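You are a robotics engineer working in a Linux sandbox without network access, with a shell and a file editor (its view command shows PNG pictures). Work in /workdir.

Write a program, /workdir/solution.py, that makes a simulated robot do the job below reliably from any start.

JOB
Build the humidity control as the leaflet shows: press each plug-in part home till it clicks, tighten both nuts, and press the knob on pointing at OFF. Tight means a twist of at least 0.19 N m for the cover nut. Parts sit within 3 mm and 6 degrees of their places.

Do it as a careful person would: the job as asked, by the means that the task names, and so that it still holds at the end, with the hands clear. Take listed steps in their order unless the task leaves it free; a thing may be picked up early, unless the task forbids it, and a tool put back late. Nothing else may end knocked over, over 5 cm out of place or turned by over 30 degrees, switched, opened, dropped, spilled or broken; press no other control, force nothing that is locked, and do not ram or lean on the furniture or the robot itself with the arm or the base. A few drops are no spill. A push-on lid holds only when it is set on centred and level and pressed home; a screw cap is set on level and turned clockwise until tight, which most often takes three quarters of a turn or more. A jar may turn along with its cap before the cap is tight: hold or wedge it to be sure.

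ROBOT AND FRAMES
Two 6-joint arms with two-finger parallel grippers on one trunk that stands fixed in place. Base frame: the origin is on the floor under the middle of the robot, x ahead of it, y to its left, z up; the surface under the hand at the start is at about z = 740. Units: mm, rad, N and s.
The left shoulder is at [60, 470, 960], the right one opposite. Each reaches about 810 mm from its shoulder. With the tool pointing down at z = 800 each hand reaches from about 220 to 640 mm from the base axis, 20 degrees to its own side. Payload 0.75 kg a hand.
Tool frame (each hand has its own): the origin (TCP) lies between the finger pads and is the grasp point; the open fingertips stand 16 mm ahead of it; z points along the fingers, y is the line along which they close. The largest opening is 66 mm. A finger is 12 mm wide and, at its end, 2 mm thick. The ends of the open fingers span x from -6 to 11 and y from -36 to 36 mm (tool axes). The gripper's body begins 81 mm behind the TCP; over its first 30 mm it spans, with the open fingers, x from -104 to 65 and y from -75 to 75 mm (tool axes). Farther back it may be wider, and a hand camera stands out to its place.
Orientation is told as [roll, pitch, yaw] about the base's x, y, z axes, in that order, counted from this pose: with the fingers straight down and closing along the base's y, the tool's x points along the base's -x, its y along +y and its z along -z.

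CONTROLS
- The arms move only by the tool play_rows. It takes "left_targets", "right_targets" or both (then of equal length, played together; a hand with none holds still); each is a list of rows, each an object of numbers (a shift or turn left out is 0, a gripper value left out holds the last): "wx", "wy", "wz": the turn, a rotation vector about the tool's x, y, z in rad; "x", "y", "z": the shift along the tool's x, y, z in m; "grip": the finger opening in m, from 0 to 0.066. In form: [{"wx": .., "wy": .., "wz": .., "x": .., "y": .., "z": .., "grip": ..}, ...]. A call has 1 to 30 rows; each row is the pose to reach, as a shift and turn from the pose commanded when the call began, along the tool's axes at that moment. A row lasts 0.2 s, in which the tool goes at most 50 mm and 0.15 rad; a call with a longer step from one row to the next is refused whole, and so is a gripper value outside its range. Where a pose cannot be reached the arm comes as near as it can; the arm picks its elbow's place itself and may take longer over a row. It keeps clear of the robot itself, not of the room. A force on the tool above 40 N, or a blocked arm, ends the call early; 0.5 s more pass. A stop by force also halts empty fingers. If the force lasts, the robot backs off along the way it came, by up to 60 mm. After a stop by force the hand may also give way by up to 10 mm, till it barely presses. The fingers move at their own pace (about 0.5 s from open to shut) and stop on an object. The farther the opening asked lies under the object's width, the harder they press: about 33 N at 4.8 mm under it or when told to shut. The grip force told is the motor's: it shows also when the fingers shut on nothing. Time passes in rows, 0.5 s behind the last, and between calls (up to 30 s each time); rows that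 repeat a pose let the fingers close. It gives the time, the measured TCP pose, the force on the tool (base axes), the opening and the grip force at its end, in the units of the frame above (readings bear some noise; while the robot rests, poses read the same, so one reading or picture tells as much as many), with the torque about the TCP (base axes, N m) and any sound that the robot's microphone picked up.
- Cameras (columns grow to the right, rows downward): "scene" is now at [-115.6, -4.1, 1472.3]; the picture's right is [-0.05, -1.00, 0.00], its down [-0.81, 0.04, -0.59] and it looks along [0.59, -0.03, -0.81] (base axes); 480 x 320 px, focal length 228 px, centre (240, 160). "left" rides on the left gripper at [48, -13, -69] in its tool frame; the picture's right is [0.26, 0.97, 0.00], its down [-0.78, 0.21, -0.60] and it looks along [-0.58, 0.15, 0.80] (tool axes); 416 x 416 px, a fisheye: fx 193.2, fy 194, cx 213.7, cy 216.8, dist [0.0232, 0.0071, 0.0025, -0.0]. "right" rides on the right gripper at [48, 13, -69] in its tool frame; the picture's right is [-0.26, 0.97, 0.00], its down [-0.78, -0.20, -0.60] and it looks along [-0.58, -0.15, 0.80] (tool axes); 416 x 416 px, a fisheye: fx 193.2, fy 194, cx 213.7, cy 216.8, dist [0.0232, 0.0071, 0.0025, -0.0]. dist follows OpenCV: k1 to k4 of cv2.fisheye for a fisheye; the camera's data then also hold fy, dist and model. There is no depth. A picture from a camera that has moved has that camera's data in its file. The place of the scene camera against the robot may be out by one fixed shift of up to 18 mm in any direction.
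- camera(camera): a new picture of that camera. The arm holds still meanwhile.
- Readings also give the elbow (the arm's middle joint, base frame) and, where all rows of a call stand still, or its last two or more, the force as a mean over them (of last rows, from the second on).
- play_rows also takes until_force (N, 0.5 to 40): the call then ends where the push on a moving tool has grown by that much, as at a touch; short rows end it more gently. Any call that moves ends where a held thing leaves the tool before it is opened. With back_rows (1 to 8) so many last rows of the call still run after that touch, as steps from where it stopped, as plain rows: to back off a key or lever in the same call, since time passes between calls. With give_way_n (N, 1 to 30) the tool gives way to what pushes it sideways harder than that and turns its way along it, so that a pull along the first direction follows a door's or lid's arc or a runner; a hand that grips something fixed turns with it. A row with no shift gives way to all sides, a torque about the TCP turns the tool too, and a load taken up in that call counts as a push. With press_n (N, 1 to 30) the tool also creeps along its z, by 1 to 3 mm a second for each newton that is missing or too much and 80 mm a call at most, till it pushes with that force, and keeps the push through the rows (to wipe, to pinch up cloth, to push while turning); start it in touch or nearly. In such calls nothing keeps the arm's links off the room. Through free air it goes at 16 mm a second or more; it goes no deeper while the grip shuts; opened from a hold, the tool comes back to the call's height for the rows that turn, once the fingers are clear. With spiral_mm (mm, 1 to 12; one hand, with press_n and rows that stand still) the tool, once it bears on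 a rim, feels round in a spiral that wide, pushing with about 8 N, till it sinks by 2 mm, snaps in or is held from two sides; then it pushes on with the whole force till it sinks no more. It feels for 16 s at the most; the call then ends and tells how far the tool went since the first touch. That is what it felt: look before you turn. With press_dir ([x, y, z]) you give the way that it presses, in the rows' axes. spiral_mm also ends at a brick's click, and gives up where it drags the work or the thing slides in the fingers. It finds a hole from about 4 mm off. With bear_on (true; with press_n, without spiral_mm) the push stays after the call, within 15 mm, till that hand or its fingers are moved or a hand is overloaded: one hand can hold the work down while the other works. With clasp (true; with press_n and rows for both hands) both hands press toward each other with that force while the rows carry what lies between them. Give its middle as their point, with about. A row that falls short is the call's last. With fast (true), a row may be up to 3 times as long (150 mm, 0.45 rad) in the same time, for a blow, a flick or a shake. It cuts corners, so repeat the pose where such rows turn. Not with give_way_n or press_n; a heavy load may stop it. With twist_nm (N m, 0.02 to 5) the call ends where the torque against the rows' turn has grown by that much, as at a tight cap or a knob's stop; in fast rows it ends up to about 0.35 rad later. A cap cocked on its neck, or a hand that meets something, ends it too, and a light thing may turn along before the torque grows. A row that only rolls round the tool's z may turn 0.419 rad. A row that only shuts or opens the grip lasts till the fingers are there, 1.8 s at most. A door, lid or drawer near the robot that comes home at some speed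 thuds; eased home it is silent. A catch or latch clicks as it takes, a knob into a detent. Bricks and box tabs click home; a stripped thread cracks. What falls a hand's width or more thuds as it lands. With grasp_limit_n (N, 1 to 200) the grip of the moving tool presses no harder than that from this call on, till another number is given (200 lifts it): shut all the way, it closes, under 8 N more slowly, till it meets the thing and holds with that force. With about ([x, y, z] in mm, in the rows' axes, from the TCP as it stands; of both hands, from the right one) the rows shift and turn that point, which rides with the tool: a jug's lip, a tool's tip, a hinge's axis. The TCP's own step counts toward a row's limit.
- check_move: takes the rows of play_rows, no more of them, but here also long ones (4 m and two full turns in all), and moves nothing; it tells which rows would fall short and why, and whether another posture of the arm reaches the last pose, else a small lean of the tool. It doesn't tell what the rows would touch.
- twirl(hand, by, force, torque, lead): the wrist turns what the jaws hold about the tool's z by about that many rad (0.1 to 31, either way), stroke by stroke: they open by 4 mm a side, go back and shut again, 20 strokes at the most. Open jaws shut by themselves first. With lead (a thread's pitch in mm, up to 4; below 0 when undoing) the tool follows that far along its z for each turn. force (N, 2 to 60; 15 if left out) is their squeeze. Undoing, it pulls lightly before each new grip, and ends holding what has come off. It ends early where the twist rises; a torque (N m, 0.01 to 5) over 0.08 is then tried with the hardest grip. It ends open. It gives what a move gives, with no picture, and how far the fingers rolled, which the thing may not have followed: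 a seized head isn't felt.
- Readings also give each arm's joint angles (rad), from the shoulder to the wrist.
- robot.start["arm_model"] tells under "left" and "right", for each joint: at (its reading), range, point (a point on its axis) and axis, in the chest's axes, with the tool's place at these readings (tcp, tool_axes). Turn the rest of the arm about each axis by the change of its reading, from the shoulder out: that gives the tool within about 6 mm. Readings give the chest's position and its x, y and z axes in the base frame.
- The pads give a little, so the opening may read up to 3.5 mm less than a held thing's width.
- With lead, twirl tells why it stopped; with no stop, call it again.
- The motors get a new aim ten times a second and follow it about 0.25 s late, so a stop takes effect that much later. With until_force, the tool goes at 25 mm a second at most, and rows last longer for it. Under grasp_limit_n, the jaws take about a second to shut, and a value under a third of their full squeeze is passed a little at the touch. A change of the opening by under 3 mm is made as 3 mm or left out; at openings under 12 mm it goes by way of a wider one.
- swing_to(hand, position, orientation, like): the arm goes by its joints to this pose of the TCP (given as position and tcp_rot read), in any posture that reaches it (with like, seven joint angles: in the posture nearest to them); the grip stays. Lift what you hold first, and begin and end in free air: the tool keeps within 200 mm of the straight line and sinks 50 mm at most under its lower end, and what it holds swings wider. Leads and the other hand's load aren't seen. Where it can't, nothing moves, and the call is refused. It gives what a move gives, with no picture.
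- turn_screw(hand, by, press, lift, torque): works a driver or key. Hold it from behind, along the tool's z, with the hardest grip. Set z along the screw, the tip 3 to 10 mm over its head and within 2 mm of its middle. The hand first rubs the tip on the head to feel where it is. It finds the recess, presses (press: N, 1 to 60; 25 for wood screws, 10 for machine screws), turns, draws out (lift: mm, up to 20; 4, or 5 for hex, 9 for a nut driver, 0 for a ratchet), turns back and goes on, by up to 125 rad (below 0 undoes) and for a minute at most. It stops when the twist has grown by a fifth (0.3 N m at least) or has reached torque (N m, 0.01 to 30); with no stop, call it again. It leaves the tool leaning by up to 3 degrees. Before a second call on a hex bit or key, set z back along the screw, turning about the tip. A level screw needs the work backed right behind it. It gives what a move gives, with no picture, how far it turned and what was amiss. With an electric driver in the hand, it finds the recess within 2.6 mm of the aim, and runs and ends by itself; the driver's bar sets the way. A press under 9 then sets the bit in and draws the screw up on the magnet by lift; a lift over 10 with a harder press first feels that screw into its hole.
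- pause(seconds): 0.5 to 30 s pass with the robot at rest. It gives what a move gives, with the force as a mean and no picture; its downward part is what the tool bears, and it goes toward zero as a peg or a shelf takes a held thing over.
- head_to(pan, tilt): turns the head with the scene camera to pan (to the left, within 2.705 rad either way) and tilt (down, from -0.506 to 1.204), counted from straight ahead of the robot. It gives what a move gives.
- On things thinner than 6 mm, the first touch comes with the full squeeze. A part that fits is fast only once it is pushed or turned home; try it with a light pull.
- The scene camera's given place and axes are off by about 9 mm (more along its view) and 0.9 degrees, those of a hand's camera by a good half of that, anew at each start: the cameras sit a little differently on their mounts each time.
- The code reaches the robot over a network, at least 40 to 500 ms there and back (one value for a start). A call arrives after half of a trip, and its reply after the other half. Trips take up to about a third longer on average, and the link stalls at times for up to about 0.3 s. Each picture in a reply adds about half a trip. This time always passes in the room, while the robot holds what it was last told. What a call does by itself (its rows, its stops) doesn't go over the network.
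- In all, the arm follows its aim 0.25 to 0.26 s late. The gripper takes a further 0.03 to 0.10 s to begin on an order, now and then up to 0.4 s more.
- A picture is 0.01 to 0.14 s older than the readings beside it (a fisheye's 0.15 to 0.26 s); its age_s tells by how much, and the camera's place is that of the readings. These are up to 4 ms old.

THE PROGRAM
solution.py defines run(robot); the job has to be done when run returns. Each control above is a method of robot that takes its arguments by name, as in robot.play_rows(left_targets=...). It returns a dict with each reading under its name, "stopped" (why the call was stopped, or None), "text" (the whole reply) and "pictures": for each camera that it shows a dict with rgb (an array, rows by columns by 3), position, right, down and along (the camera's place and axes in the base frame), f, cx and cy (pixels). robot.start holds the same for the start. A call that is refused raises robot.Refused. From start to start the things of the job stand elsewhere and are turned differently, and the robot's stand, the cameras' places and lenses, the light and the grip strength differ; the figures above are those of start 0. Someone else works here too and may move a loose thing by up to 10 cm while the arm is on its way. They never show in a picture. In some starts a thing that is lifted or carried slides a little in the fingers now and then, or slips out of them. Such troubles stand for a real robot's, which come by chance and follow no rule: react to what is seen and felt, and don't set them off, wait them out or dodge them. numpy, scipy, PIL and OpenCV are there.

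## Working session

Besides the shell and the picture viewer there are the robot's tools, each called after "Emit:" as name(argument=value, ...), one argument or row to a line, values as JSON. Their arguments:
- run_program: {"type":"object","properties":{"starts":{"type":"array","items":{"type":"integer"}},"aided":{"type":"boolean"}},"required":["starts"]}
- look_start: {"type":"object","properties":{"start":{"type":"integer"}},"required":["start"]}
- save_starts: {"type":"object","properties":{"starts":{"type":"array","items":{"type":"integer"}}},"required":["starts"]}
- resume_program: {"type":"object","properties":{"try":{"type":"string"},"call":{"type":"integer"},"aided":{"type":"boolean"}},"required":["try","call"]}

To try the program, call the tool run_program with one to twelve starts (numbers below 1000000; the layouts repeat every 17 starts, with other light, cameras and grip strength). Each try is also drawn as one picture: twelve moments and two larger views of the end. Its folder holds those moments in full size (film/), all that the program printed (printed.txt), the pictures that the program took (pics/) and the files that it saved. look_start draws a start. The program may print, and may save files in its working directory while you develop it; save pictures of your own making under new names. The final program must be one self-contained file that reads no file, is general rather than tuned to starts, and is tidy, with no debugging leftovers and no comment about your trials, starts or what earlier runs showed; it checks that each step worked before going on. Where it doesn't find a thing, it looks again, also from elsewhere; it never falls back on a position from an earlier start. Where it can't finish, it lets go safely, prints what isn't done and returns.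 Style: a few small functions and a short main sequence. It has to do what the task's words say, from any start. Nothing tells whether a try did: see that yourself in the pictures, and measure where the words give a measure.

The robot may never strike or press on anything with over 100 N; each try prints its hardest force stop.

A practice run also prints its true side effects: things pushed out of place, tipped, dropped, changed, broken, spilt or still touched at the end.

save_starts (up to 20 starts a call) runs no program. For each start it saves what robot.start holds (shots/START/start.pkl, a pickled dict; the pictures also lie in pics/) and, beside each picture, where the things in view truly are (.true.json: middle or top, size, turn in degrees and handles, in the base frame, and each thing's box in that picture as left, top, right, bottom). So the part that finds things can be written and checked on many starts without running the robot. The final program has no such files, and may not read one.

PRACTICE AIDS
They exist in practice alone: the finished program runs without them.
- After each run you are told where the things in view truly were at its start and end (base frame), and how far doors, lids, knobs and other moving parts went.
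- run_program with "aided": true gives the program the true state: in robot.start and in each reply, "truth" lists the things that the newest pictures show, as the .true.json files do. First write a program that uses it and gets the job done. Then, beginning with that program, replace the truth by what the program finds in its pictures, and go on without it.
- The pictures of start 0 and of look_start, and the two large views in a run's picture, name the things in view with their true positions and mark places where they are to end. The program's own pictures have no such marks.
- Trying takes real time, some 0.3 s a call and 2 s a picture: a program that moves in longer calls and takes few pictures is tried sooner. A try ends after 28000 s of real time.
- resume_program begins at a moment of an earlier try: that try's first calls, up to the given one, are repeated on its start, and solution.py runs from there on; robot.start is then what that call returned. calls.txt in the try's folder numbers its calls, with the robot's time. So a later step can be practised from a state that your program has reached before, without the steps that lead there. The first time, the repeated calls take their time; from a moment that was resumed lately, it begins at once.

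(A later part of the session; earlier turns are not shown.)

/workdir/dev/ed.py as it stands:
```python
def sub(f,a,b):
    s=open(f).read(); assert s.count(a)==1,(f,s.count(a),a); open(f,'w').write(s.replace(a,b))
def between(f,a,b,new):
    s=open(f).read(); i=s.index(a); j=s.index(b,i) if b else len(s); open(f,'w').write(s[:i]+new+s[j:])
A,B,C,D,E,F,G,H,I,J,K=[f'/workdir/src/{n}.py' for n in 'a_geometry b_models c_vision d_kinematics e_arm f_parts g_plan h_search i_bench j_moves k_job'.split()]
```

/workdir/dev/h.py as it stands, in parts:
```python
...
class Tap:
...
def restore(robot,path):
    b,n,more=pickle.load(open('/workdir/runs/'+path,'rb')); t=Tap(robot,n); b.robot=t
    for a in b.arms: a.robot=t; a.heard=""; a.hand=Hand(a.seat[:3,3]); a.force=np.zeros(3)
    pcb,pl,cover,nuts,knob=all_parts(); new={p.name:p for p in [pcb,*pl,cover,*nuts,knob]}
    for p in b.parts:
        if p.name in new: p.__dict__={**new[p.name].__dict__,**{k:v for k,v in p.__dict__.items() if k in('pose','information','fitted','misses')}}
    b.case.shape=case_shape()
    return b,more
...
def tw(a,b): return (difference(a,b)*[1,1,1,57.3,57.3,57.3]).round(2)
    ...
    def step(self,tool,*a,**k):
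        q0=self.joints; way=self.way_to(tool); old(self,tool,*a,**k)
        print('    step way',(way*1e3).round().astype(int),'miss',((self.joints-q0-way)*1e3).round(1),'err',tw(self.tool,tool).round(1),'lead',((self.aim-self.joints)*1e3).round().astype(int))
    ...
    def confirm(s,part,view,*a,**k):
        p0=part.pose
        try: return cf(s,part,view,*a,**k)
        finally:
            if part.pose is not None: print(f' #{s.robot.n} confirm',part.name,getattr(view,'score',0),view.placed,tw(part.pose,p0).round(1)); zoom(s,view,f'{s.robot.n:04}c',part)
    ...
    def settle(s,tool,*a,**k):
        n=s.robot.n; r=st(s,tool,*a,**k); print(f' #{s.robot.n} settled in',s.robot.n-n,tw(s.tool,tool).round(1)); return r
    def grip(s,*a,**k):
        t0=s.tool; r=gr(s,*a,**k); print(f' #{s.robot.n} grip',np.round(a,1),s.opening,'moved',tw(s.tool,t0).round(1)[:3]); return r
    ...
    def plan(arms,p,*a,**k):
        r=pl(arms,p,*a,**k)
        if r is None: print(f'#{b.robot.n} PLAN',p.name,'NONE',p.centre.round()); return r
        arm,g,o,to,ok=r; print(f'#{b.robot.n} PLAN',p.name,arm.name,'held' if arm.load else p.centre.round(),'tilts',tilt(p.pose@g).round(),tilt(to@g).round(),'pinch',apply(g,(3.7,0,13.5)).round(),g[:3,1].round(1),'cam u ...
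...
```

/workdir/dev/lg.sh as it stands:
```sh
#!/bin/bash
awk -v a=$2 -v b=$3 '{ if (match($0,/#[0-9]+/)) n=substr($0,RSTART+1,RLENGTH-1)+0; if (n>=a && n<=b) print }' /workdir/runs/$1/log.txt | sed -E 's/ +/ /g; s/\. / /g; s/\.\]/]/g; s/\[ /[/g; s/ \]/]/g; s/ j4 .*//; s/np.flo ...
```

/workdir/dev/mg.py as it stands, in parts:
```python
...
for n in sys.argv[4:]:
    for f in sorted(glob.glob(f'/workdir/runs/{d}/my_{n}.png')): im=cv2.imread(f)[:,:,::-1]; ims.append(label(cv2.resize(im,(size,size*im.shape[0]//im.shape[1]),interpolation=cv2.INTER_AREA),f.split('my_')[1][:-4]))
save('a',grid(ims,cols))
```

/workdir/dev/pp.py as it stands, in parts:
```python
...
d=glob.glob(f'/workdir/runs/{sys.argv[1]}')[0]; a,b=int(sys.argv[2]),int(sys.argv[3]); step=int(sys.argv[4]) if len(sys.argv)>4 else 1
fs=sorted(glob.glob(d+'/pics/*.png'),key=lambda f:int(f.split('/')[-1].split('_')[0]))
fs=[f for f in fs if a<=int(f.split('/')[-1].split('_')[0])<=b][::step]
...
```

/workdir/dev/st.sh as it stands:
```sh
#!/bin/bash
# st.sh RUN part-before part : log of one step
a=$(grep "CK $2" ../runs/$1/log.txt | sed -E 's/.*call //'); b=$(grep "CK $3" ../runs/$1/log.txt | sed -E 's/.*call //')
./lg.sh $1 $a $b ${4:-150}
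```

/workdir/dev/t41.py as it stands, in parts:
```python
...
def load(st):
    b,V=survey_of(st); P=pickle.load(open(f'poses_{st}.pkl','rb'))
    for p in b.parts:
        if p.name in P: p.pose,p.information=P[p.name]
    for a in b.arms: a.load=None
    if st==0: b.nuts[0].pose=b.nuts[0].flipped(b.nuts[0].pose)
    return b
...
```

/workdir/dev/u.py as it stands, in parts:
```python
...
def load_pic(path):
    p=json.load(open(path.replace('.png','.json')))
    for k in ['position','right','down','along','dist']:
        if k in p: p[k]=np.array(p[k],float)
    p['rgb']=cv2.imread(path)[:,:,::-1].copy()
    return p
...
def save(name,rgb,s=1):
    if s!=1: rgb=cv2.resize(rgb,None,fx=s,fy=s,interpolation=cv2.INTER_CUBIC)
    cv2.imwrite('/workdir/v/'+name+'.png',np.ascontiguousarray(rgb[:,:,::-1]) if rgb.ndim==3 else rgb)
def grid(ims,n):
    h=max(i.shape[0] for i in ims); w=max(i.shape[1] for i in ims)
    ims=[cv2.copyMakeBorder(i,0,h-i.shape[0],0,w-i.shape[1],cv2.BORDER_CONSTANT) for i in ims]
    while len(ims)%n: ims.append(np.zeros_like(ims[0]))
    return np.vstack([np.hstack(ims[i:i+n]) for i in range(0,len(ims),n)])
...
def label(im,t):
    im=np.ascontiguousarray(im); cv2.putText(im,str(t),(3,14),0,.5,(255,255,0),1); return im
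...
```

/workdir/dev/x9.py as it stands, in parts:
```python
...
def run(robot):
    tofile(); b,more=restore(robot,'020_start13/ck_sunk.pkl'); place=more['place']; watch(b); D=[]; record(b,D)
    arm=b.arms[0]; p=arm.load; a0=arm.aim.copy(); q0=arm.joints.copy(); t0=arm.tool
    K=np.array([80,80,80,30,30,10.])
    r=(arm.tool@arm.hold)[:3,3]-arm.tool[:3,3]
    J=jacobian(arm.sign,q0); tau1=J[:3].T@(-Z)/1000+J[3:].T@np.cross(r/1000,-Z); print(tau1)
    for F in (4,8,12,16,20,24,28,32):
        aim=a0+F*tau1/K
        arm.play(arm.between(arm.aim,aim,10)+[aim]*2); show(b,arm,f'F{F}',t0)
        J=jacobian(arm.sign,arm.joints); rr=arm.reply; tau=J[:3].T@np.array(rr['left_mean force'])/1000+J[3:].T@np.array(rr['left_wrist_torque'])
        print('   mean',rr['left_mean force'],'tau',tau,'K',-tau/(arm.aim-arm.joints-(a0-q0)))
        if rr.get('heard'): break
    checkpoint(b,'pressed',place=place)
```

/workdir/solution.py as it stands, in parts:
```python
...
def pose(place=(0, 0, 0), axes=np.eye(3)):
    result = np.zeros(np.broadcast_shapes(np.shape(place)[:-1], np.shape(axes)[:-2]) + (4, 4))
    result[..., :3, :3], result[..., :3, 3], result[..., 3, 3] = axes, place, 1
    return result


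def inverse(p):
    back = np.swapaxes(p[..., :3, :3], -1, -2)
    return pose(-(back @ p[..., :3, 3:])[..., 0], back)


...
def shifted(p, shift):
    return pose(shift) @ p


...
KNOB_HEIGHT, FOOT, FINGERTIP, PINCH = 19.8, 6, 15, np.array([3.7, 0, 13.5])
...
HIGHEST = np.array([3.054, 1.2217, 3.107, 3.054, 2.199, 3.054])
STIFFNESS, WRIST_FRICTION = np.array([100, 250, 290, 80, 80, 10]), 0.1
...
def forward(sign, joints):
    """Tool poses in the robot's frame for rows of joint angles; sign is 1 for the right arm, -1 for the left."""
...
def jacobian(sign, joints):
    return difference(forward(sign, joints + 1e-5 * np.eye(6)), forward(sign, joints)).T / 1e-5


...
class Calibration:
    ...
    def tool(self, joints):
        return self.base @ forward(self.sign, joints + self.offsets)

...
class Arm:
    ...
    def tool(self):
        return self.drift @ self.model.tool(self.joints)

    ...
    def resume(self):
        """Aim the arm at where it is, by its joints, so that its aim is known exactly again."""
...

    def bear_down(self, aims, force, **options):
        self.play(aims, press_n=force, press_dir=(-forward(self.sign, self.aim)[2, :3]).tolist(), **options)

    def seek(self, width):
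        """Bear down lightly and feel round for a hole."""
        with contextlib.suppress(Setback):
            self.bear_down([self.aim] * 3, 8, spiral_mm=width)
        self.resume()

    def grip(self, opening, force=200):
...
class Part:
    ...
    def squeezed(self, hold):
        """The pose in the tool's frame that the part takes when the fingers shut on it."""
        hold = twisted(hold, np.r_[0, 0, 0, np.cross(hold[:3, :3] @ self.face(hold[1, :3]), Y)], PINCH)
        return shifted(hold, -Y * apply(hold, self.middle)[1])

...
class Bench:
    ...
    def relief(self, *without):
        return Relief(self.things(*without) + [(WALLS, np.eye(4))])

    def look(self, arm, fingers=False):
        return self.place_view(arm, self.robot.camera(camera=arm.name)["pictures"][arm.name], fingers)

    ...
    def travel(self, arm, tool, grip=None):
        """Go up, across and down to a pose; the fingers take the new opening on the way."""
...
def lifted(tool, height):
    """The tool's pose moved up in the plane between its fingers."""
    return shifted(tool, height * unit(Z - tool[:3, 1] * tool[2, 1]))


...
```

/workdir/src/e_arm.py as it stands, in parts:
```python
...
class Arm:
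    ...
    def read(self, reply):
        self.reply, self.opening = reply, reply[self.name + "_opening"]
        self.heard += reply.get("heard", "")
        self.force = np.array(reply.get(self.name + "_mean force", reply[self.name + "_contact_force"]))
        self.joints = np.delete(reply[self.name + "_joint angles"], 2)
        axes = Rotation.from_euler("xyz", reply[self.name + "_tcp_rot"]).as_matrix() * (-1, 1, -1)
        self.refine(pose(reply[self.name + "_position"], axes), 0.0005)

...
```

```bash
cd /workdir/dev && ./lg.sh 048_start369 455 545 140; echo; ./lg.sh 048_start352 284 350 140
```

```text
 #455 grip [26.7] 26.9 moved [-0.9 0.1 -1.5]
TIME 708 CK second_relay call 458
second relay: done
#458 PLAN green plug left [-95 -200 13] tilts 45.0 45.0 pinch [-0 0 16] [1 -0 -0] cam up 0.7 o 22 sl 0.49 True
 #462 confirm green plug 0.6 True [-0.8 -0.4 -0.2 -0 0.6 0.2]
 #468 settled in 3 [0.4 0.2 -1.4 -0.1 -0.1 0.3]
 #469 grip [0] 11.7 moved [-0.7 -0.1 2]
 #472 hold [0.6 0.77] True [-1.1 1.2 4.3 -1 5.2 -0.5] drift [2 -2.8 -0.7]
 #472 true-est [1.6 2.6 3.7] tilt 0 4 yaw -90.0 90
#472 PLAN green plug left held tilts 44.0 40.0 pinch [-1 -1 19] [1 0 -0] cam up 0.6 o 21 sl 0.49 True
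 #473 row 5 : the force on the tool passed its limit at 40 N (the readings are from after the stop) {} None
green plug: the left arm was stopped: stopped in row 5 : the force on the tool passed its limit at 40 N (the readings are from after the sto
 #477 hold [0.74 0.75] False [0.2 0.6 -0.1 -1 0.2 -0.6] drift [0 0 0]
 #477 true-est [11.7 -5.4 3.3] tilt 1 4 yaw -91.0 89
#477 PLAN green plug left held tilts 40.0 40.0 pinch [-1 -1 18] [1 0 -0] cam up 0.6 o 21 sl 0.46 True
 #481 hold [0.7 0.66] False [-0.2 -0.1 0.3 0.3 -0 -0.1] drift [-0 -0 0]
 #481 true-est [12.3 -5 3.9] tilt 3 0 yaw -89.0 91
 #484 settled in 3 [-0.6 -1.3 -0.9 0 -0.1 -0.1]
 #485 settled in 1 [-0.2 0.2 -0.4 -0.1 -0 -0.2]
 #488 settled in 3 [-0.2 -0.1 -0.6 -0 0.2 0.1]
 #489 hold [0.66 0.67] False [0.2 -1.7 -0.3 2.8 0.2 2] drift [0 0 0]
 #489 true-est [10.9 -4.7 3.9] tilt 2 3 yaw -90.0 90
 #493 settled in 4 [-0.2 -0 -0.4 0 -0.4 -0.6]
 #494 push 3 [-2 2 4] went [0.2 0.7 -4.3 0.3 0.3 0.4] at [2 60.8 18.9]
 #495 push 3 [-5 2 6] went [0.2 -0.1 -0.1 0 0.1 0.1] at [2.2 60.7 18.8]
 #496 push 9 [-2 2 14] went [0.3 0 -0.3 -0 -0.1 -0.1] at [2.5 60.7 18.6]
 #497 push 15 [-1 1 21] went [0.1 -0.2 -0.2 -0.1 0.1 0.2] at [2.6 60.5 18.4]
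 #498 push 22 [-2 2 27] went [0.3 0.1 -0.4 0 0 0.2] at [2.9 60.6 18.1]
 #499 push 30 [-2 3 37] went [0.5 -0.2 -0.6 -0 -0.1 0.1] at [3.4 60.4 17.4]
 #500 push 0 [1 -0 3] went [0 0.1 1.1 0 -0.1 0.1] at [3.5 60.5 18.5]
 #501 push 0 [2 -2 -0] went [0.4 -0.1 0.1 0 -0.5 -0.4] at [4 60.4 18.6]
 #503 settled in 1 [0.3 0.4 -0 0.3 -0.2 -0]
 #504 hold [0.71 0.7] False [0.1 -0.3 -0.2 0.2 0.2 -0.1] drift [0 0 0]
 #504 true-est [9.5 -5.6 3.4] tilt 2 0 yaw -90.0 90
 #507 settled in 3 [-0.2 0.1 -1.1 -0 -0.1 0]
 #508 push 3 [1 0 2] went [0.7 1.2 -3 0.3 -0.3 0] at [2.7 61.5 19.5]
 #509 push 3 [-1 0 5] went [-0 -0.1 -0.8 -0 -0.1 -0.2] at [2.7 61.4 18.8]
 #510 push 9 [-1 2 15] went [0.2 -0.1 -0.2 -0.1 -0 0.2] at [2.9 61.2 18.6]
 #511 push 14 [-1 2 20] went [0.1 0.2 -0.2 -0.2 -0 0.1] at [3 61.3 18.4]
 #512 push 22 [-2 2 30] went [0.3 -0 -0.5 -0 0 0.2] at [3.3 61.3 18]
 #513 push 28 [-2 2 34] went [0.2 -0 -0.1 0 -0.1 0.1] at [3.6 61.3 17.8]
 #514 push 0 [-0 0 2] went [0.7 -0.2 1 0 -0.5 -0.4] at [4.5 61.1 18.9]
 #515 push 0 [1 -0 -0] went [0.5 0 0 -0 -0.3 -0.2] at [5.1 61.1 18.9]
 #518 settled in 2 [0.6 -0.2 1 -0.3 -0.2 0.2]
 #519 hold [0.68 0.69] False [-0.2 1.6 0.2 -2.6 -0.3 -1.9] drift [0 0 0]
 #519 true-est [11.3 -6.1 3.9] tilt 2 3 yaw -90.0 90
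 #523 settled in 4 [0 0.6 -0.8 0.2 0 0.3]
 #524 push 3 [-0 0 2] went [0.5 1 -4.6 0.3 -0.2 -0.1] at [4 61.9 18.1]
 #525 push 3 [-0 -0 4] went [-0.2 0.3 -0.6 0.1 -0.1 -0.2] at [3.7 62.2 17.5]
 #526 push 9 [3 -1 8] went [0.4 2.8 -4.9 0.3 0.1 0.2] at [4.1 65.2 12.5]
 #527 push 21 [-1 2 26] went [0.4 0.2 -0.6 0 0 0.3] at [4.5 65.4 11.9]
 #528 push 23 [-0 2 30] went [0.3 -0.1 -0.1 -0.1 -0.1 0.1] at [4.9 65.2 11.8]
 #529 push 28 [-2 2 34] went [0.1 0.1 -0.2 0 0.1 0.2] at [5 65.3 11.5]
 #530 push 0 [-3 2 4] went [0.2 -0.5 0.9 0.1 -0.2 -0.2] at [5.2 64.9 12.4]
 #531 push 0 [-3 1 2] went [-0.1 0 0.1 0.1 0 0] at [5.1 65 12.4]
 #533 settled in 1 [-0.7 0.2 -0.4 0.3 0 -0.3]
 #534 hold [0.66 0.68] False [0.3 -0.6 -0.3 0.3 0.5 1.4] drift [0 0 0]
 #534 true-est [10.9 -4.4 3.4] tilt 1 1 yaw -91.0 89
 #537 settled in 3 [-0.2 0.4 -0 -0.1 -0.2 -0.1]
 #538 push 3 [1 0 2] went [1.8 1.1 -4.9 0.4 -0.4 0.5] at [2.8 60.9 18.8]
 #539 push 3 [-1 1 5] went [0.1 0 -0.1 0 0 0] at [2.9 60.9 18.7]
 #540 push 9 [-0 -0 13] went [0.2 -0 -0.2 -0 -0.1 0.3] at [3.2 60.9 18.5]
 #541 push 16 [0 -0 20] went [0.2 0 -0.2 -0 0.2 0.2] at [3.4 60.9 18.3]
 #542 push 24 [-3 3 31] went [0.3 -0 -0.5 -0.2 0.2 0.6] at [3.7 60.8 17.8]
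 #543 push 27 [-1 1 33] went [0.2 -0.1 -0.1 -0.1 -0.1 0] at [3.9 60.6 17.7]
 #544 push 0 [-1 0 0] went [0.8 -0.6 1.2 -0 -0.4 -0.1] at [4.9 60 19]
 #545 push 0 [-0 0 0] went [0.2 0 0.1 0 -0.3 -0.4] at [5.1 60 19.1]

#286 PLAN green plug left [-95 -200 13] tilts 45.0 45.0 pinch [0 0 16] [-1 0 -0] cam up 0.7 o 22 sl 0.49 True
 #290 confirm green plug 0.61 True [-0.6 -0.5 -0.3 0 0.6 1.2]
 #294 settled in 1 [0.7 -0.2 -0.5 -0 -0.1 0.4]
 #295 grip [0] 11.9 moved [-2.2 -0.2 -1.2]
 #297 row 6 : the force on the tool passed its limit at 40 N (the readings are from after the stop) {} None
green plug: the left arm was stopped: stopped in row 6 : the force on the tool passed its limit at 40 N (the readings are from after the sto
 #300 row 4 : the force on the tool passed its limit at 40 N (the readings are from after the stop) {} None
 #301 hold [0.79 0.74] True [0.9 0.8 1 -0.6 4.8 0.2] drift [2.3 -3 -0.3]
 #301 true-est [1.2 1.5 4] tilt 1 3 yaw -90.0 -90
#301 PLAN green plug left held tilts 43.0 40.0 pinch [1 -0 16] [-1 -0 -0] cam up 0.6 o 21 sl 0.49 True
 #302 row 5 : the force on the tool passed its limit at 40 N (the readings are from after the stop) {} None
green plug: the left arm was stopped: stopped in row 5 : the force on the tool passed its limit at 40 N (the readings are from after the sto
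 #306 hold [0.73 0.73] False [0.1 -0.2 -0.3 0.4 -0 0.4] drift [-0 0 0]
 #306 true-est [5.9 -3.4 3.3] tilt 1 1 yaw -90.0 -90
#306 PLAN green plug left held tilts 41.0 40.0 pinch [1 -0 15] [-1 -0 0] cam up 0.6 o 21 sl 0.5 True
 #310 hold [0.61 0.61] True [-0.6 0.1 -0.2 -0.2 -1.2 -0.2] drift [4.1 -3.5 0.9]
 #310 true-est [1.8 0.2 2.2] tilt 1 1 yaw -89.0 -89
 #313 settled in 3 [-1.3 0.6 -1.6 0 0.1 -0.1]
 #314 settled in 1 [-0.4 0.2 -0.7 0 -0.1 -0]
 #318 settled in 4 [0.3 0.6 -1.9 0.3 -0.2 0.3]
 #319 hold [0.67 0.7] True [0 -0.4 0.1 0.5 0.2 0.2] drift [2.8 -1.9 -0.6]
 #319 true-est [2.6 -1.8 3.5] tilt 1 1 yaw -90.0 -89
 #323 settled in 4 [0.5 0.4 -0.9 0 -0 0]
 #324 push 3 [-0 0 2] went [-0.1 1.1 -4.7 0.4 -0.3 -0.4] at [2.4 61.7 18]
 #325 push 3 [-3 1 6] went [0.1 0 -0.2 -0 -0 -0] at [2.5 61.7 17.9]
 #326 push 9 [-0 1 14] went [0.4 -0.4 -0.3 -0.2 -0.2 -0] at [3 61.2 17.6]
 #327 push 15 [-3 3 21] went [0.1 0 -0.2 -0.1 -0.3 -0.3] at [3.2 61.2 17.4]
 #328 push 22 [-3 3 30] went [0.1 -0.4 -0.4 -0.1 -0.4 -0.2] at [3.5 60.8 17.1]
 #329 push 26 [-4 4 36] went [0.4 -0.1 -0.2 -0.1 -0.2 0] at [3.9 60.6 16.9]
 #330 push 0 [-3 2 3] went [-0.3 0.2 0.9 -0.1 -0.3 -0.4] at [3.7 60.8 17.8]
 #331 push 0 [-0 0 1] went [0.2 -0 0 0 -0.1 -0] at [3.9 60.7 17.9]
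 #335 settled in 3 [0.7 -1 -0.4 0 -0.4 0.1]
 #336 hold [0.71 0.72] True [0.4 -0.1 0.1 0.2 0.4 -0.2] drift [2.7 -3.2 -0.5]
 #336 true-est [0.3 -0.1 4.1] tilt 0 1 yaw -90.0 -90
 #341 settled in 5 [0.9 0.2 -0.5 -0.1 -0.2 0.3]
 #342 push 3 [-0 1 3] went [-0.6 0.2 -4.4 0.2 -0.2 -0.3] at [2.4 60.4 18.8]
 #343 push 3 [-1 1 5] went [-0.1 0.1 -0.7 0 -0 -0] at [2.4 60.5 18.1]
 #344 push 9 [-0 0 12] went [0.2 0.1 -1.6 -0.1 -0.1 0.2] at [2.6 60.6 16.4]
 #345 {'heard': 'snap'} [2.27, -1.81, 17.06]
 #345 push 17 [2 -2 17] went [-0.3 0 -4.5 0.3 -0.3 -0.1] at [2.5 60.8 11.9]
 #346 push 0 [-4 2 1] went [0 -0.1 0.4 0.1 -0.1 -0.1] at [2.5 60.7 12.2]
 #347 grip [17.7] 17.9 moved [0.7 -0 0.2]
TIME 578 CK green_plug call 350
green plug: done
#350 PLAN orange plug left [-126 -75 6] tilts 45.0 45.0 pinch [0 0 16] [0 -1 -0] cam up 0.7 o 37 sl 0.44 True
```

```bash
cd /workdir/dev && cat > pf.py <<'EOF'
import sys,glob,cv2,json,numpy as np
from u import *
ims=[]
for spec in sys.argv[2:]:
    d,a,b=spec.split(':'); d=glob.glob(f'/workdir/runs/{d}')[0]
    fs=sorted(glob.glob(d+'/pics/*.png'),key=lambda f:int(f.split('/')[-1].split('_')[0]))
    for f in fs:
        if int(a)<=int(f.split('/')[-1].split('_')[0])<=int(b):
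            ims.append(label(cv2.imread(f)[:,:,::-1].copy(),d[-3:]+' '+f.split('/')[-1][:-4]))
            j=json.load(open(f.replace('.png','.json'))); print(d[-3:],f.split('/')[-1],np.round(j['position'],1))
save('a',grid(ims,int(sys.argv[1])))
EOF
python pf.py 4 048_start369:460:482 048_start352:288:311; ls ../runs/048_start369/pics | head -3; cat ../runs/048_start369/printed.txt | head
```

```text
369 474_left.png [443.9 -17.2 816.1]
352 289_left.png [317.3 452.8 888.1]
352 298_left.png [318.1 455.7 886. ]
352 303_left.png [446.9 -18.9 836. ]
352 310_left.png [446.3 -19.7 816.1]
000_left.json
000_left.png
000_right.json
```

View /workdir/v/a.png

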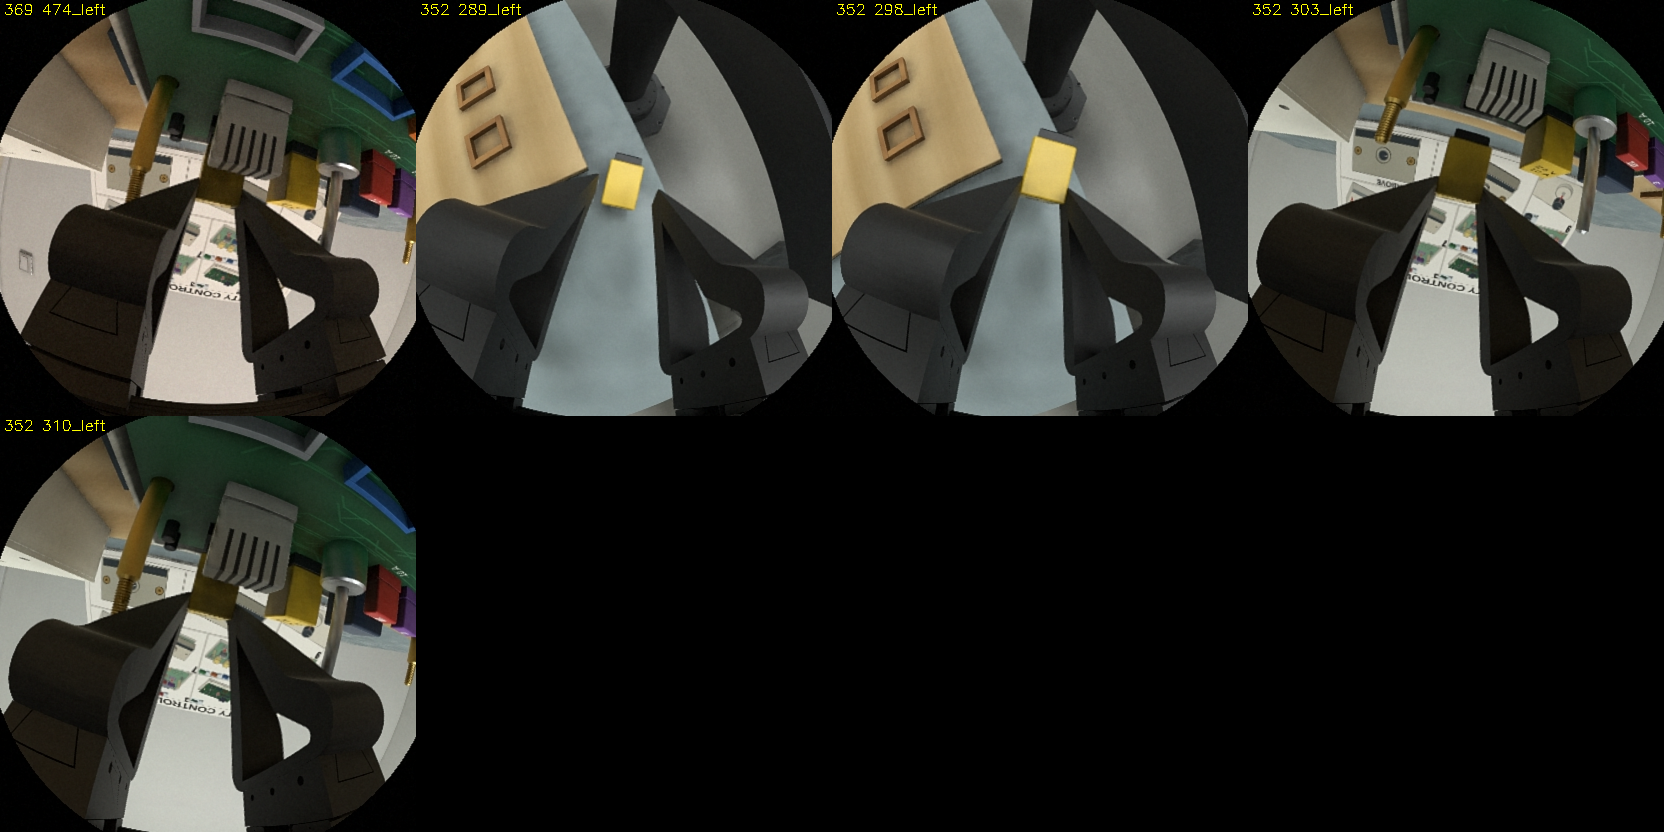

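```bash
cd /workdir/dev && cat ../runs/048_start369/pics/474_left.json | head -c 600; echo; cat > pf.py <<'EOF'
import sys,glob,cv2,json,numpy as np
from u import *
ims=[]
for spec in sys.argv[2:]:
    d,a,b=spec.split(':'); d=glob.glob(f'/workdir/runs/{d}')[0]
    fs=sorted(glob.glob(d+'/pics/*.png'),key=lambda f:int(f.split('/')[-1].split('_')[0]))
    fs=[f for f in fs if not f.split('/')[-1].startswith('000')]
    calls=[int(l.split()[0]) for l in open(d+'/calls.txt') if 'camera' in l]
    print(len(fs),len(calls))
    for f,n in zip(fs,calls):
        if int(a)<=n<=int(b):
            ims.append(label(cv2.imread(f)[:,:,::-1].copy(),d[-3:]+f' #{n}'))
            j=json.load(open(f.replace('.png','.json'))); print(d[-3:],n,f.split('/')[-1],np.round(j['position'],1))
save('a',grid(ims,int(sys.argv[1])))
EOF
python pf.py 4 048_start369:460:482 048_start352:288:311
```

```text
{"position": [443.9, -17.2, 816.1], "right": [-0.127, 0.9663, -0.2242], "down": [-0.0231, 0.2231, 0.9745], "along": [0.9916, 0.129, -0.0061], "f": 193.2, "cx": 213.7, "cy": 216.8, "fy": 194.0, "dist": [0.0232, 0.0071, 0.0025, -0.0], "model": "fisheye", "age_s": 0.237}
159 159
369 462 507_left.png [ 391.2 -128.   896.5]
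369 472 518_left.png [ 389.  -127.1  863.9]
369 477 523_left.png [ 379.4 -126.7  888.8]
369 481 527_left.png [485.9 125.8 914. ]
164 164
352 290 329_left.png [ 394.8 -127.8  896.9]
352 301 340_left.png [ 387.8 -129.4  865.6]
352 306 345_left.png [ 385.3 -130.   892.6]
352 310 350_left.png [490.8 126.8 909.5]
```

View /workdir/v/a.png

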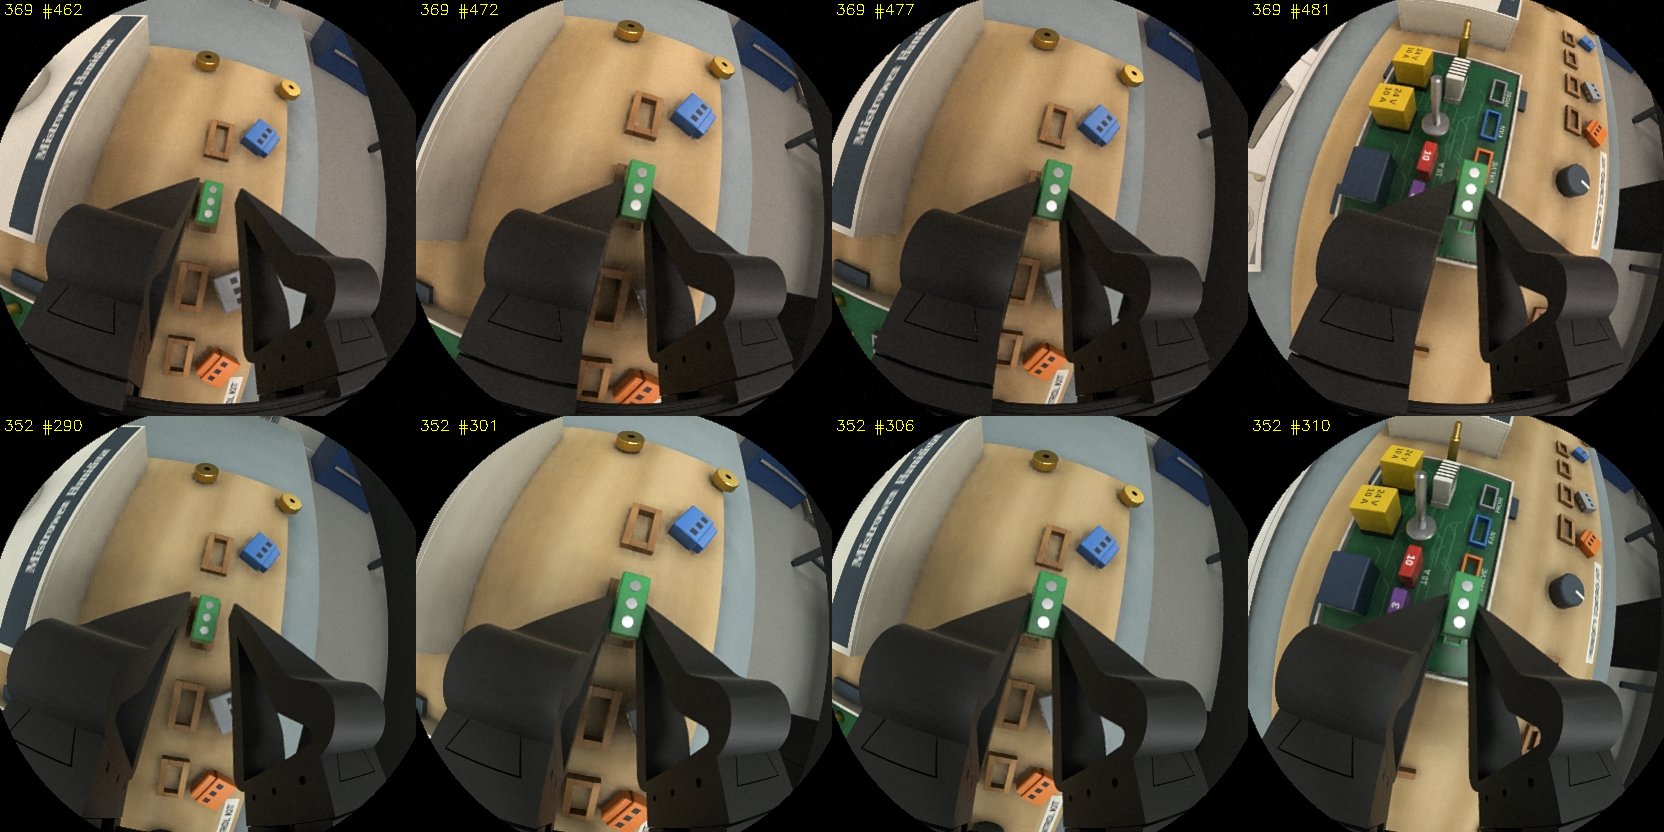

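```bash
cd /workdir/dev && python - <<'EOF'
import re,glob,numpy as np
for d in sorted(glob.glob('../runs/04[68]_*')):
    part=None; D=[]; un=0; n=0; big=[]
    for l in open(d+'/log.txt'):
        m=re.match(r'#\d+ PLAN (.*?) (left|right) ',l)
        if m: part=m.group(1)
        m=re.match(r' #(\d+) hold \[.*?\] (True|False) .* drift \[(.*)\]',l)
        if m and part not in('cover','circuit board'):
            v=np.array(m.group(3).split(),float); n+=1
            if m.group(2)=='False': un+=1
            else: D.append(np.hypot(*v[:2]))
        m=re.match(r' #(\d+) confirm .* (True|False) ',l)
        if m: n+=1; un+=m.group(2)=='False'
    print(d[-12:],n,'unplaced',un,'drift pct',np.percentile(D,[50,90,100]).round(1))
EOF
./st.sh 048_start352 orange_plug blue_plug 130 | grep -E "hold|true|PLAN|confirm|plug" | head -30
```

```text
046_start204 95 unplaced 1 drift pct [0.6 1.  2. ]
046_start207 117 unplaced 0 drift pct [0.6 1.4 2.7]
046_start209 124 unplaced 1 drift pct [0.6 1.4 2.3]
046_start211 104 unplaced 1 drift pct [0.6 1.1 1.4]
046_start212 93 unplaced 1 drift pct [0.7 1.3 1.9]
046_start213 112 unplaced 6 drift pct [0.5 0.9 1.9]
046_start214 92 unplaced 2 drift pct [0.5 1.  1.2]
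046_start215 121 unplaced 13 drift pct [0.5 0.9 1.6]
046_start217 75 unplaced 0 drift pct [0.5 0.9 1.1]
046_start218 89 unplaced 0 drift pct [0.6 0.8 1.2]
046_start219 97 unplaced 0 drift pct [0.7 1.2 2.1]
046_start220 84 unplaced 0 drift pct [0.7 1.3 2.2]
048_start341 72 unplaced 0 drift pct [0.5 1.  2.7]
048_start345 84 unplaced 0 drift pct [0.6 1.  1.6]
048_start346 71 unplaced 0 drift pct [0.5 0.9 1.3]
048_start352 119 unplaced 58 drift pct [1.4 3.9 5.4]
048_start357 74 unplaced 0 drift pct [0.5 1.3 2.7]
048_start358 73 unplaced 0 drift pct [0.6 0.9 1.3]
048_start362 104 unplaced 5 drift pct [0.6 0.9 1.9]
048_start366 81 unplaced 2 drift pct [0.4 0.9 1.7]
048_start368 100 unplaced 6 drift pct [0.6 1.1 2.2]
048_start369 128 unplaced 90 drift pct [1.  1.7 3.4]
048_start370 95 unplaced 0 drift pct [0.6 1.1 1.6]
048_start373 96 unplaced 0 drift pct [0.7 1.1 1.6]
#402 PLAN blue plug right [-131 -271 7] tilts 40.0 50.0 pinch [0 0 16] [-0 -1 -0] cam up 0.8 o 37 sl 0.22 True
 #408 confirm blue plug 0.86 True [-1.3 5.4 -0.7 -0.2 0.1 -0.5]
 #417 hold [0.66 0.67] True [-1.6 0.2 -0.7 -0.4 -4.4 -0.5] drift [1.6 -0.3 -0.2]
 #417 true-est [-2.6 -4.3 0.3] tilt 90 94 yaw 64.0 -116
#417 PLAN blue plug right held tilts 40.0 54.0 pinch [0 0 18] [0 -1 -0] cam up 0.8 o 36 sl 0.22 True
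 #421 hold [0.69 0.7] False [1.1 -0.1 1.5 0.2 4 0] drift [-0 -0 0]
 #421 true-est [2.5 -4.5 -0.1] tilt 4 4 yaw 91.0 -90
 #426 hold [0.78 0.78] False [0.1 0 -0 -0 0.2 -0] drift [-0 -0 0]
 #426 true-est [2.5 -4.5 0.2] tilt 1 1 yaw 90.0 -90
 #443 hold [0.77 0.77] False [-0 -0.2 -0.1 0.2 -0.2 0.3] drift [-0 -0 0]
 #443 true-est [2 -5.3 -0.1] tilt 0 1 yaw 91.0 -90
 #457 hold [0.77 0.77] False [-0.2 0.1 -0.3 -0.3 -0.8 -0.1] drift [-0 -0 0]
 #457 true-est [2 -5.1 0] tilt 0 1 yaw 90.0 -90
 #473 hold [0.78 0.54] False [0.2 -0.1 0.2 0.2 0.6 0.1] drift [-0 -0 0]
 #473 true-est [1.5 -5.4 -0.1] tilt 1 0 yaw 91.0 -90
 #487 hold [0.78 0.78] False [-0.1 -0.1 0.2 0.3 0 0.1] drift [-0 -0 0]
 #487 true-est [2.5 -5.7 -0.2] tilt 0 1 yaw 90.0 -90
 #504 hold [0.8 0.8] False [0 -0 -0.1 -0.1 -0.1 0.2] drift [-0 -0 0]
 #504 true-est [2.7 -5.3 -0.1] tilt 0 0 yaw 90.0 -91
 #521 hold [0.8 0.8] False [0.1 0.1 -0 -0.1 0.1 -0.2] drift [-0 -0 0]
 #521 true-est [1.7 -5.8 0.4] tilt 0 0 yaw 91.0 -90
blue plug: the blue plug did not go in
 #536 hold [0.83 0.82] False [-0.1 0.1 -0.2 -0.4 -0.5 -0.1] drift [-0 -0 0]
 #536 true-est [2.6 -5.9 0.5] tilt 1 1 yaw 91.0 -90
#536 PLAN blue plug right held tilts 51.0 51.0 pinch [-0 -0 17] [0 -1 -0] cam up 0.8 o 36 sl 0.24 True
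 #540 hold [0.82 0.81] False [-0 -0 0.1 0 -0.1 -0] drift [-0 -0 0]
 #540 true-est [2.8 -6.1 0.4] tilt 1 0 yaw 91.0 -90
 #546 hold [0.77 0.78] False [0.2 -0.2 0.1 0.5 0.6 0.2] drift [-0 -0 0]
 #546 true-est [1.8 -5.6 0.3] tilt 1 1 yaw 91.0 -90
 #560 hold [0.78 0.78] False [-0 0 -0.1 -0.1 -0.2 0.1] drift [-0 -0 0]
```

```bash
cd /workdir/dev && python - <<'EOF'
import re,glob,numpy as np
seen=[]
for d in sorted(glob.glob('../runs/0[34]*_*')):
    try: L=open(d+'/log.txt').read().splitlines()
    except: continue
    for i,l in enumerate(L):
        m=re.match(r'#(\d+) PLAN (.*?) (left|right) \[(.*?)\] tilts ([\d.]+) .*pinch (\[.*?\]) (\[.*?\]) cam up (\S+)',l)
        if not m or i+1>=len(L) or 'PLAN' in L[i+1] or 'TIME' in L[i+1]: continue
        c=np.array(m.group(4).split(),float)
        if abs(c[0]+95)<2 and c[2]>11.5 and 'knob' not in m.group(2) and 'nut' not in m.group(2):
            nxt=[x for x in L[i+1:i+8] if ' hold ' in x or 'limit' in x][:1]
            r=re.sub(r' +',' ',nxt[0])[:75] if nxt else ''
            print(d[8:].replace('_start',' '),m.group(2)[:6],m.group(3)[0],int(c[1]),'tilt',m.group(5)[:-2],re.sub(r'[ .]+',' ',m.group(7)),'up',m.group(8),re.sub(r'#\d+ hold \[.*?\] ','',r).split('drift')[0])
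EOF
```

```text
034 25 purple l 145 tilt 30 [-1 -0 -0 ] up 0.5  True [ 0.5 -0.2 0.4 1.6 0.2 2.7] 
034 25 grey p r -140 tilt 10 [-1 0 -0 ] up 0.2  True [-1.4 0. 0.7 0.5 -1.1 0.8] 
038 102 purple l 145 tilt 10 [ 1 0 -0 ] up 0.2  True [ 0.2 -0.5 0.5 2.6 1.5 -0.1] 
038 105 purple l 145 tilt 40 [-1 -0 0 ] up 0.6  True [2.6 0.6 5. 1.9 6.8 0.7] 
038 105 grey p r -140 tilt 20 [ 1 0 -0 ] up 0.3  True [-0.1 -0.2 1.1 -0.8 -0.5 -0.1] 
038 107 orange r -80 tilt 40 [ 1 0 -0 ] up -0.6  True [-0.7 0.4 -0.4 -1.4 -0.1 -0. ] 
038 107 grey p r -140 tilt 20 [-1 0 -0 ] up 0.3  True [-1.1 0.2 0.6 -0.6 0.5 -0.5] 
038 108 grey p r -140 tilt 15 [-1 -0 -0 ] up 0.3  True [-2.6 0.9 0.1 -0.8 -1.7 0.8] 
038 12 green  l -200 tilt 45 [-1 -0 0 ] up 0.7  True [-0.9 0.1 0.6 0.7 -1.1 1.5] 
038 14 grey p r -140 tilt 15 [ 1 0 -0 ] up 0.3  True [ 0.2 -1. 0.6 1.4 -1.3 -0.6] 
046 204 purple l 145 tilt 10 [ 1 -0 0 ] up 0.2  True [ 0.3 -1.2 0.6 2.8 0.7 -0.1] 
046 207 purple l 145 tilt 45 [ 1 0 -0 ] up 0.7  True [ 0.3 -0.1 0.7 1.2 0.2 1.3] 
046 207 grey p r -140 tilt 20 [ 1 -0 0 ] up 0.3  True [-1. -0.4 -0.2 -1.5 -0.2 -0.4] 
046 209 orange r -80 tilt 45 [-1 -0 0 ] up -0.7  True [-1.2 -0.6 -0.4 0.7 -1.2 -0. ] 
046 209 grey p r -140 tilt 20 [-1 0 0 ] up 0.3  True [ 0.5 -0.2 -0.6 -2. -1.2 -0.7] 
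046 212 purple l 145 tilt 35 [-1 0 -0 ] up 0.6  True [-1.1 -0.6 0.9 -0.4 -0.7 2. ] 
046 212 grey p r -140 tilt 10 [-1 -0 0 ] up 0.2  True [ 0.6 0.8 -0.3 -3.8 1.2 2.9] 
046 214 blue p r -260 tilt 15 [-1 0 -0 ] up 0.3  True [-1.7 -1.6 1. 2.8 -1.9 0.5] 
046 214 grey p r -140 tilt 10 [-1 -0 0 ] up 0.2  True [-0.3 0.3 0.8 -1.3 -0.6 1.8] 
046 218 grey p r -140 tilt 15 [1 0 0 ] up 0.3  True [ 2.8 -1.3 2.2 1.2 6.7 1.8] 
048 345 orange r -80 tilt 45 [ 1 -0 -0 ] up -0.7  True [-1.1 -0.7 0.1 0.8 -0.2 0.4] 
048 345 grey p r -140 tilt 20 [1 0 0 ] up 0.3  True [ 0.1 -0.8 1.9 -0.3 -0.8 0.4] 
048 346 grey p r -140 tilt 15 [ 1 -0 -0 ] up 0.3  True [-0.3 0.1 -0.3 -0.7 -1.2 -0. ] 
048 352 green  l -200 tilt 45 [-1 0 -0 ] up 0.7  #297 row 6 (left hand): the force on the tool passed its limit at 40 N (th
048 357 purple l 145 tilt 10 [ 1 -0 0 ] up 0.2  True [-0.2 -0.9 0.1 3.2 0.2 0.7] 
048 362 orange r -80 tilt 45 [-1 -0 -0 ] up -0.7  True [-0.3 0.8 -0.4 0.4 0.3 0.9] 
048 362 grey p r -140 tilt 20 [ 1 -0 0 ] up 0.3  True [-1.6 1.2 0.9 -1.8 -1. -1.2] 
048 369 green  l -200 tilt 45 [ 1 -0 -0 ] up 0.7  True [-1.1 1.2 4.3 -1. 5.2 -0.5] 
```

```bash
cd /workdir/dev && cat > x26.py <<'EOF'
from h import *
def run(robot):
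    b,_=restore(robot,'048_start369/ck_second_relay.pkl'); part=b.plug_ins[5]
    arm,grasp,opening,place,final=plan(b.arms,part,b.relief(part),part.seat@part.twins)
    b.travel(arm,lifted(part.pose@grasp,32),opening); b.confirm(part,b.look(arm)); tool=part.pose@grasp
    for h in (18,9,3): arm.step(lifted(tool,h))
    arm.settle(tool,1.2,5,1.3)
    def rep(t): print(t,'#',b.robot.n,'went',tw(arm.tool,tool).round(1),'F',arm.force.round(),'M',np.round(arm.reply['left_wrist_torque'],2),'lead',((arm.aim-arm.joints)*1e3).round().astype(int),arm.opening)
    print('q',arm.joints,'z axis',tool[:3,2]); rep('at'); arm.grip(0); rep('grip')
    arm.load=part; arm.hold=arm.first_hold=part.squeezed(inverse(arm.tool)@part.pose); arm.width=arm.opening
    try:
        for h in (4,4,4,4,4,4):
            arm.step(shifted(arm.tool,h*Z)); rep('up')
    except Setback as e: print(e)
EOF
cd .. && printf "import sys; sys.path.insert(0,'/workdir/dev')\nfrom x26 import run\n" > solution.py
```

```text
(no output)
```

Emit:
resume_program(
  try="048_start369",
  call=458,
  aided=true,
)

```text
start 369: the program ran to its end; ended at 729 s after 16 calls; force stops 0; side effects: hs plug green is still touched; picture: runs/049_start369/film.png
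truly, at the start (base frame, mm): circuit board middle [540.0, 295.0, 796.0], turned -90.0 degrees; control cover middle [540.0, -215.0, 783.0], turned -90.0 degrees; plug-in relay middle [293.0, 440.0, 754.0], turned 143.0 degrees; plug-in relay middle [327.0, 120.0, 763.0], turned 107.0 degrees; purple fuse middle [394.0, 173.0, 764.0], turned -8.0 degrees; red fuse middle [330.0, 22.0, 756.0], turned -44.0 degrees; humidity sensor middle [428.0, 175.0, 759.0], turned 92.0 degrees; green terminal plug middle [375.0, -160.0, 765.0], turned -90.0 degrees; orange terminal plug middle [344.0, -35.0, 758.0], turned -118.0 degrees; blue terminal plug middle [339.0, -231.0, 758.0], turned 64.0 degrees; grey terminal plug middle [343.0, -104.0, 758.0], turned 119.0 degrees; cover nut middle [406.0, -316.0, 758.0], turned -97.0 degrees; cover nut middle [312.0, -310.0, 758.0], turned -96.0 degrees; control knob middle [375.0, 40.0, 762.0], turned -20.0 degrees; control kit board middle [470.0, 40.0, 750.0], turned -90.0 degrees; control case middle [515.0, 40.0, 787.0], turned -90.0 degrees
truly, at the end (base frame, mm): circuit board middle [512.0, 43.0, 800.0], turned -90.0 degrees; control cover middle [536.0, -213.0, 783.0], turned -90.0 degrees; plug-in relay middle [547.0, -9.0, 786.0], turned 88.0 degrees; plug-in relay middle [547.0, 38.0, 786.0], turned 89.0 degrees; humidity sensor middle [507.0, -5.0, 784.0], turned 89.0 degrees; green terminal plug middle [370.0, -156.0, 767.0], turned -90.0 degrees; orange terminal plug middle [341.0, -31.0, 758.0], turned -118.0 degrees; blue terminal plug middle [335.0, -227.0, 758.0], turned 63.0 degrees; grey terminal plug middle [340.0, -100.0, 758.0], turned 118.0 degrees; cover nut middle [401.0, -313.0, 759.0], turned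 -98.0 degrees; cover nut middle [307.0, -306.0, 759.0], turned -96.0 degrees; control knob middle [372.0, 43.0, 762.0], turned -20.0 degrees; control kit board middle [467.0, 43.0, 750.0], turned -90.0 degrees; control case middle [512.0, 43.0, 787.0], turned -90.0 degrees; humidity control leaflet middle [789.0, 16.0, 873.0], turned -87.0 degrees
q [0.98 1.1  0.9  0.81 0.56 2.02] z axis [-0.   -0.71 -0.71]
at # 467 went [-0.4 -0.1 -0.4  0.  -0.1 -0.1] F [-3.  4.  3.] M [ 0.04 -0.06 -0.02] lead [  1  -6 -13  -1   2   3] 21.9
grip # 468 went [ 1.3  0.4 -0.3 -0.  -0.2  0.1] F [-1.  2.  3.] M [ 0.1   0.03 -0.05] lead [  4  -7 -12  -1   2   3] 12.0
up # 469 went [ 0.8  1.  -0.1  0.1 -0.3 -0.2] F [  8. -13.  -7.] M [-0.08 -0.1   0.02] lead [  3 -40  -6  -4   7  11] 12.0
up # 470 went [ 0.2  0.9  0.6  0.2 -0.3 -0.2] F [  9. -13.  -9.] M [-0.21 -0.11  0.13] lead [  1 -46  -5  -6  12  13] 12.0
up # 471 went [-0.1  1.3  0.9  0.3 -0.3 -0.1] F [ 14. -24. -13.] M [-0.27 -0.02 -0.05] lead [  0 -51  -5  -5  18  14] 12.0
up # 472 went [-1.8  2.5  1.3  0.6 -0.4 -0.3] F [ 12. -21. -14.] M [-0.38 -0.15  0.06] lead [ -2 -51 -14  -8  24  21] 12.0
up # 473 went [-3.9  4.4  1.8  1.2  0.4 -0.6] F [ 12. -22. -14.] M [-0.27 -0.12  0.01] lead [ -1 -54  -5  -5  12  15] 12.0
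up # 474 went [-4.1  4.5  2.   1.2  0.3 -0.6] F [ 16. -26. -15.] M [-0.33 -0.17 -0.01] lead [ -2 -60  -6  -9  20  20] 12.0
```

```bash
cd /workdir/dev && cat > /tmp/e102.py <<'EOF'
from ed import *
sub(E,'''    def bear_down(self, aims, force, **options):
        self.play(aims, press_n=force, press_dir=(-forward(self.sign, self.aim)[2, :3]).tolist(), **options)

    def seek(self, width):
        """Bear down lightly and feel round for a hole."""
        with contextlib.suppress(Setback):
            self.bear_down([self.aim] * 3, 8, spiral_mm=width)
        self.resume()
''','''    def pull_out(self):
        """Lift the load by the depth of a pocket, giving way sideways where it binds. Returns whether it came up."""
        clear = self.tool[2, 3] + FOOT + 1
        for _ in range(6):
            level = self.tool[2, 3]
            self.step(shifted(self.tool, 4.5 * Z))
            for _ in range(2):
                if self.tool[2, 3] < level + 2:
                    aim = self.aim + self.force[:2] @ jacobian(self.sign, self.joints)[:2] / 1000 / STIFFNESS
                    self.play([np.minimum(aim, HIGHEST - 0.002)] * 3)
            if self.tool[2, 3] > clear:
                return True
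        return False

    def seek(self, width):
        """Bear down lightly and feel round for a hole."""
        down = -forward(self.sign, self.aim)[2, :3]
        with contextlib.suppress(Setback):
            self.play([self.aim] * 3, press_n=8, press_dir=down.tolist(), spiral_mm=width)
        self.resume()
''')
EOF
grep -n bear_down ../src/*.py; PYTHONPATH=. python /tmp/e102.py && python - <<'EOF'
s=open('x26.py').read()
i=s.index("    try:\n")
s=s[:i]+'''    pl=arm.play
    def play(*a,**k): pl(*a,**k); rep('  ')
    arm.play=play
    print(arm.pull_out()); arm.step(shifted(arm.tool,24*Z))
    print([ (t['name'],t['centre']) for t in b.robot.truth if 'green' in t['name'] or 'kit' in t['name']] if isinstance(b.robot.truth,list) else '')
'''
open('x26.py','w').write(s)
EOF
cat ../solution.py
```

```text
../src/e_arm.py:146:    def bear_down(self, aims, force, **options):
../src/e_arm.py:152:            self.bear_down([self.aim] * 3, 8, spiral_mm=width)
import sys; sys.path.insert(0,'/workdir/dev')
from x26 import run
```

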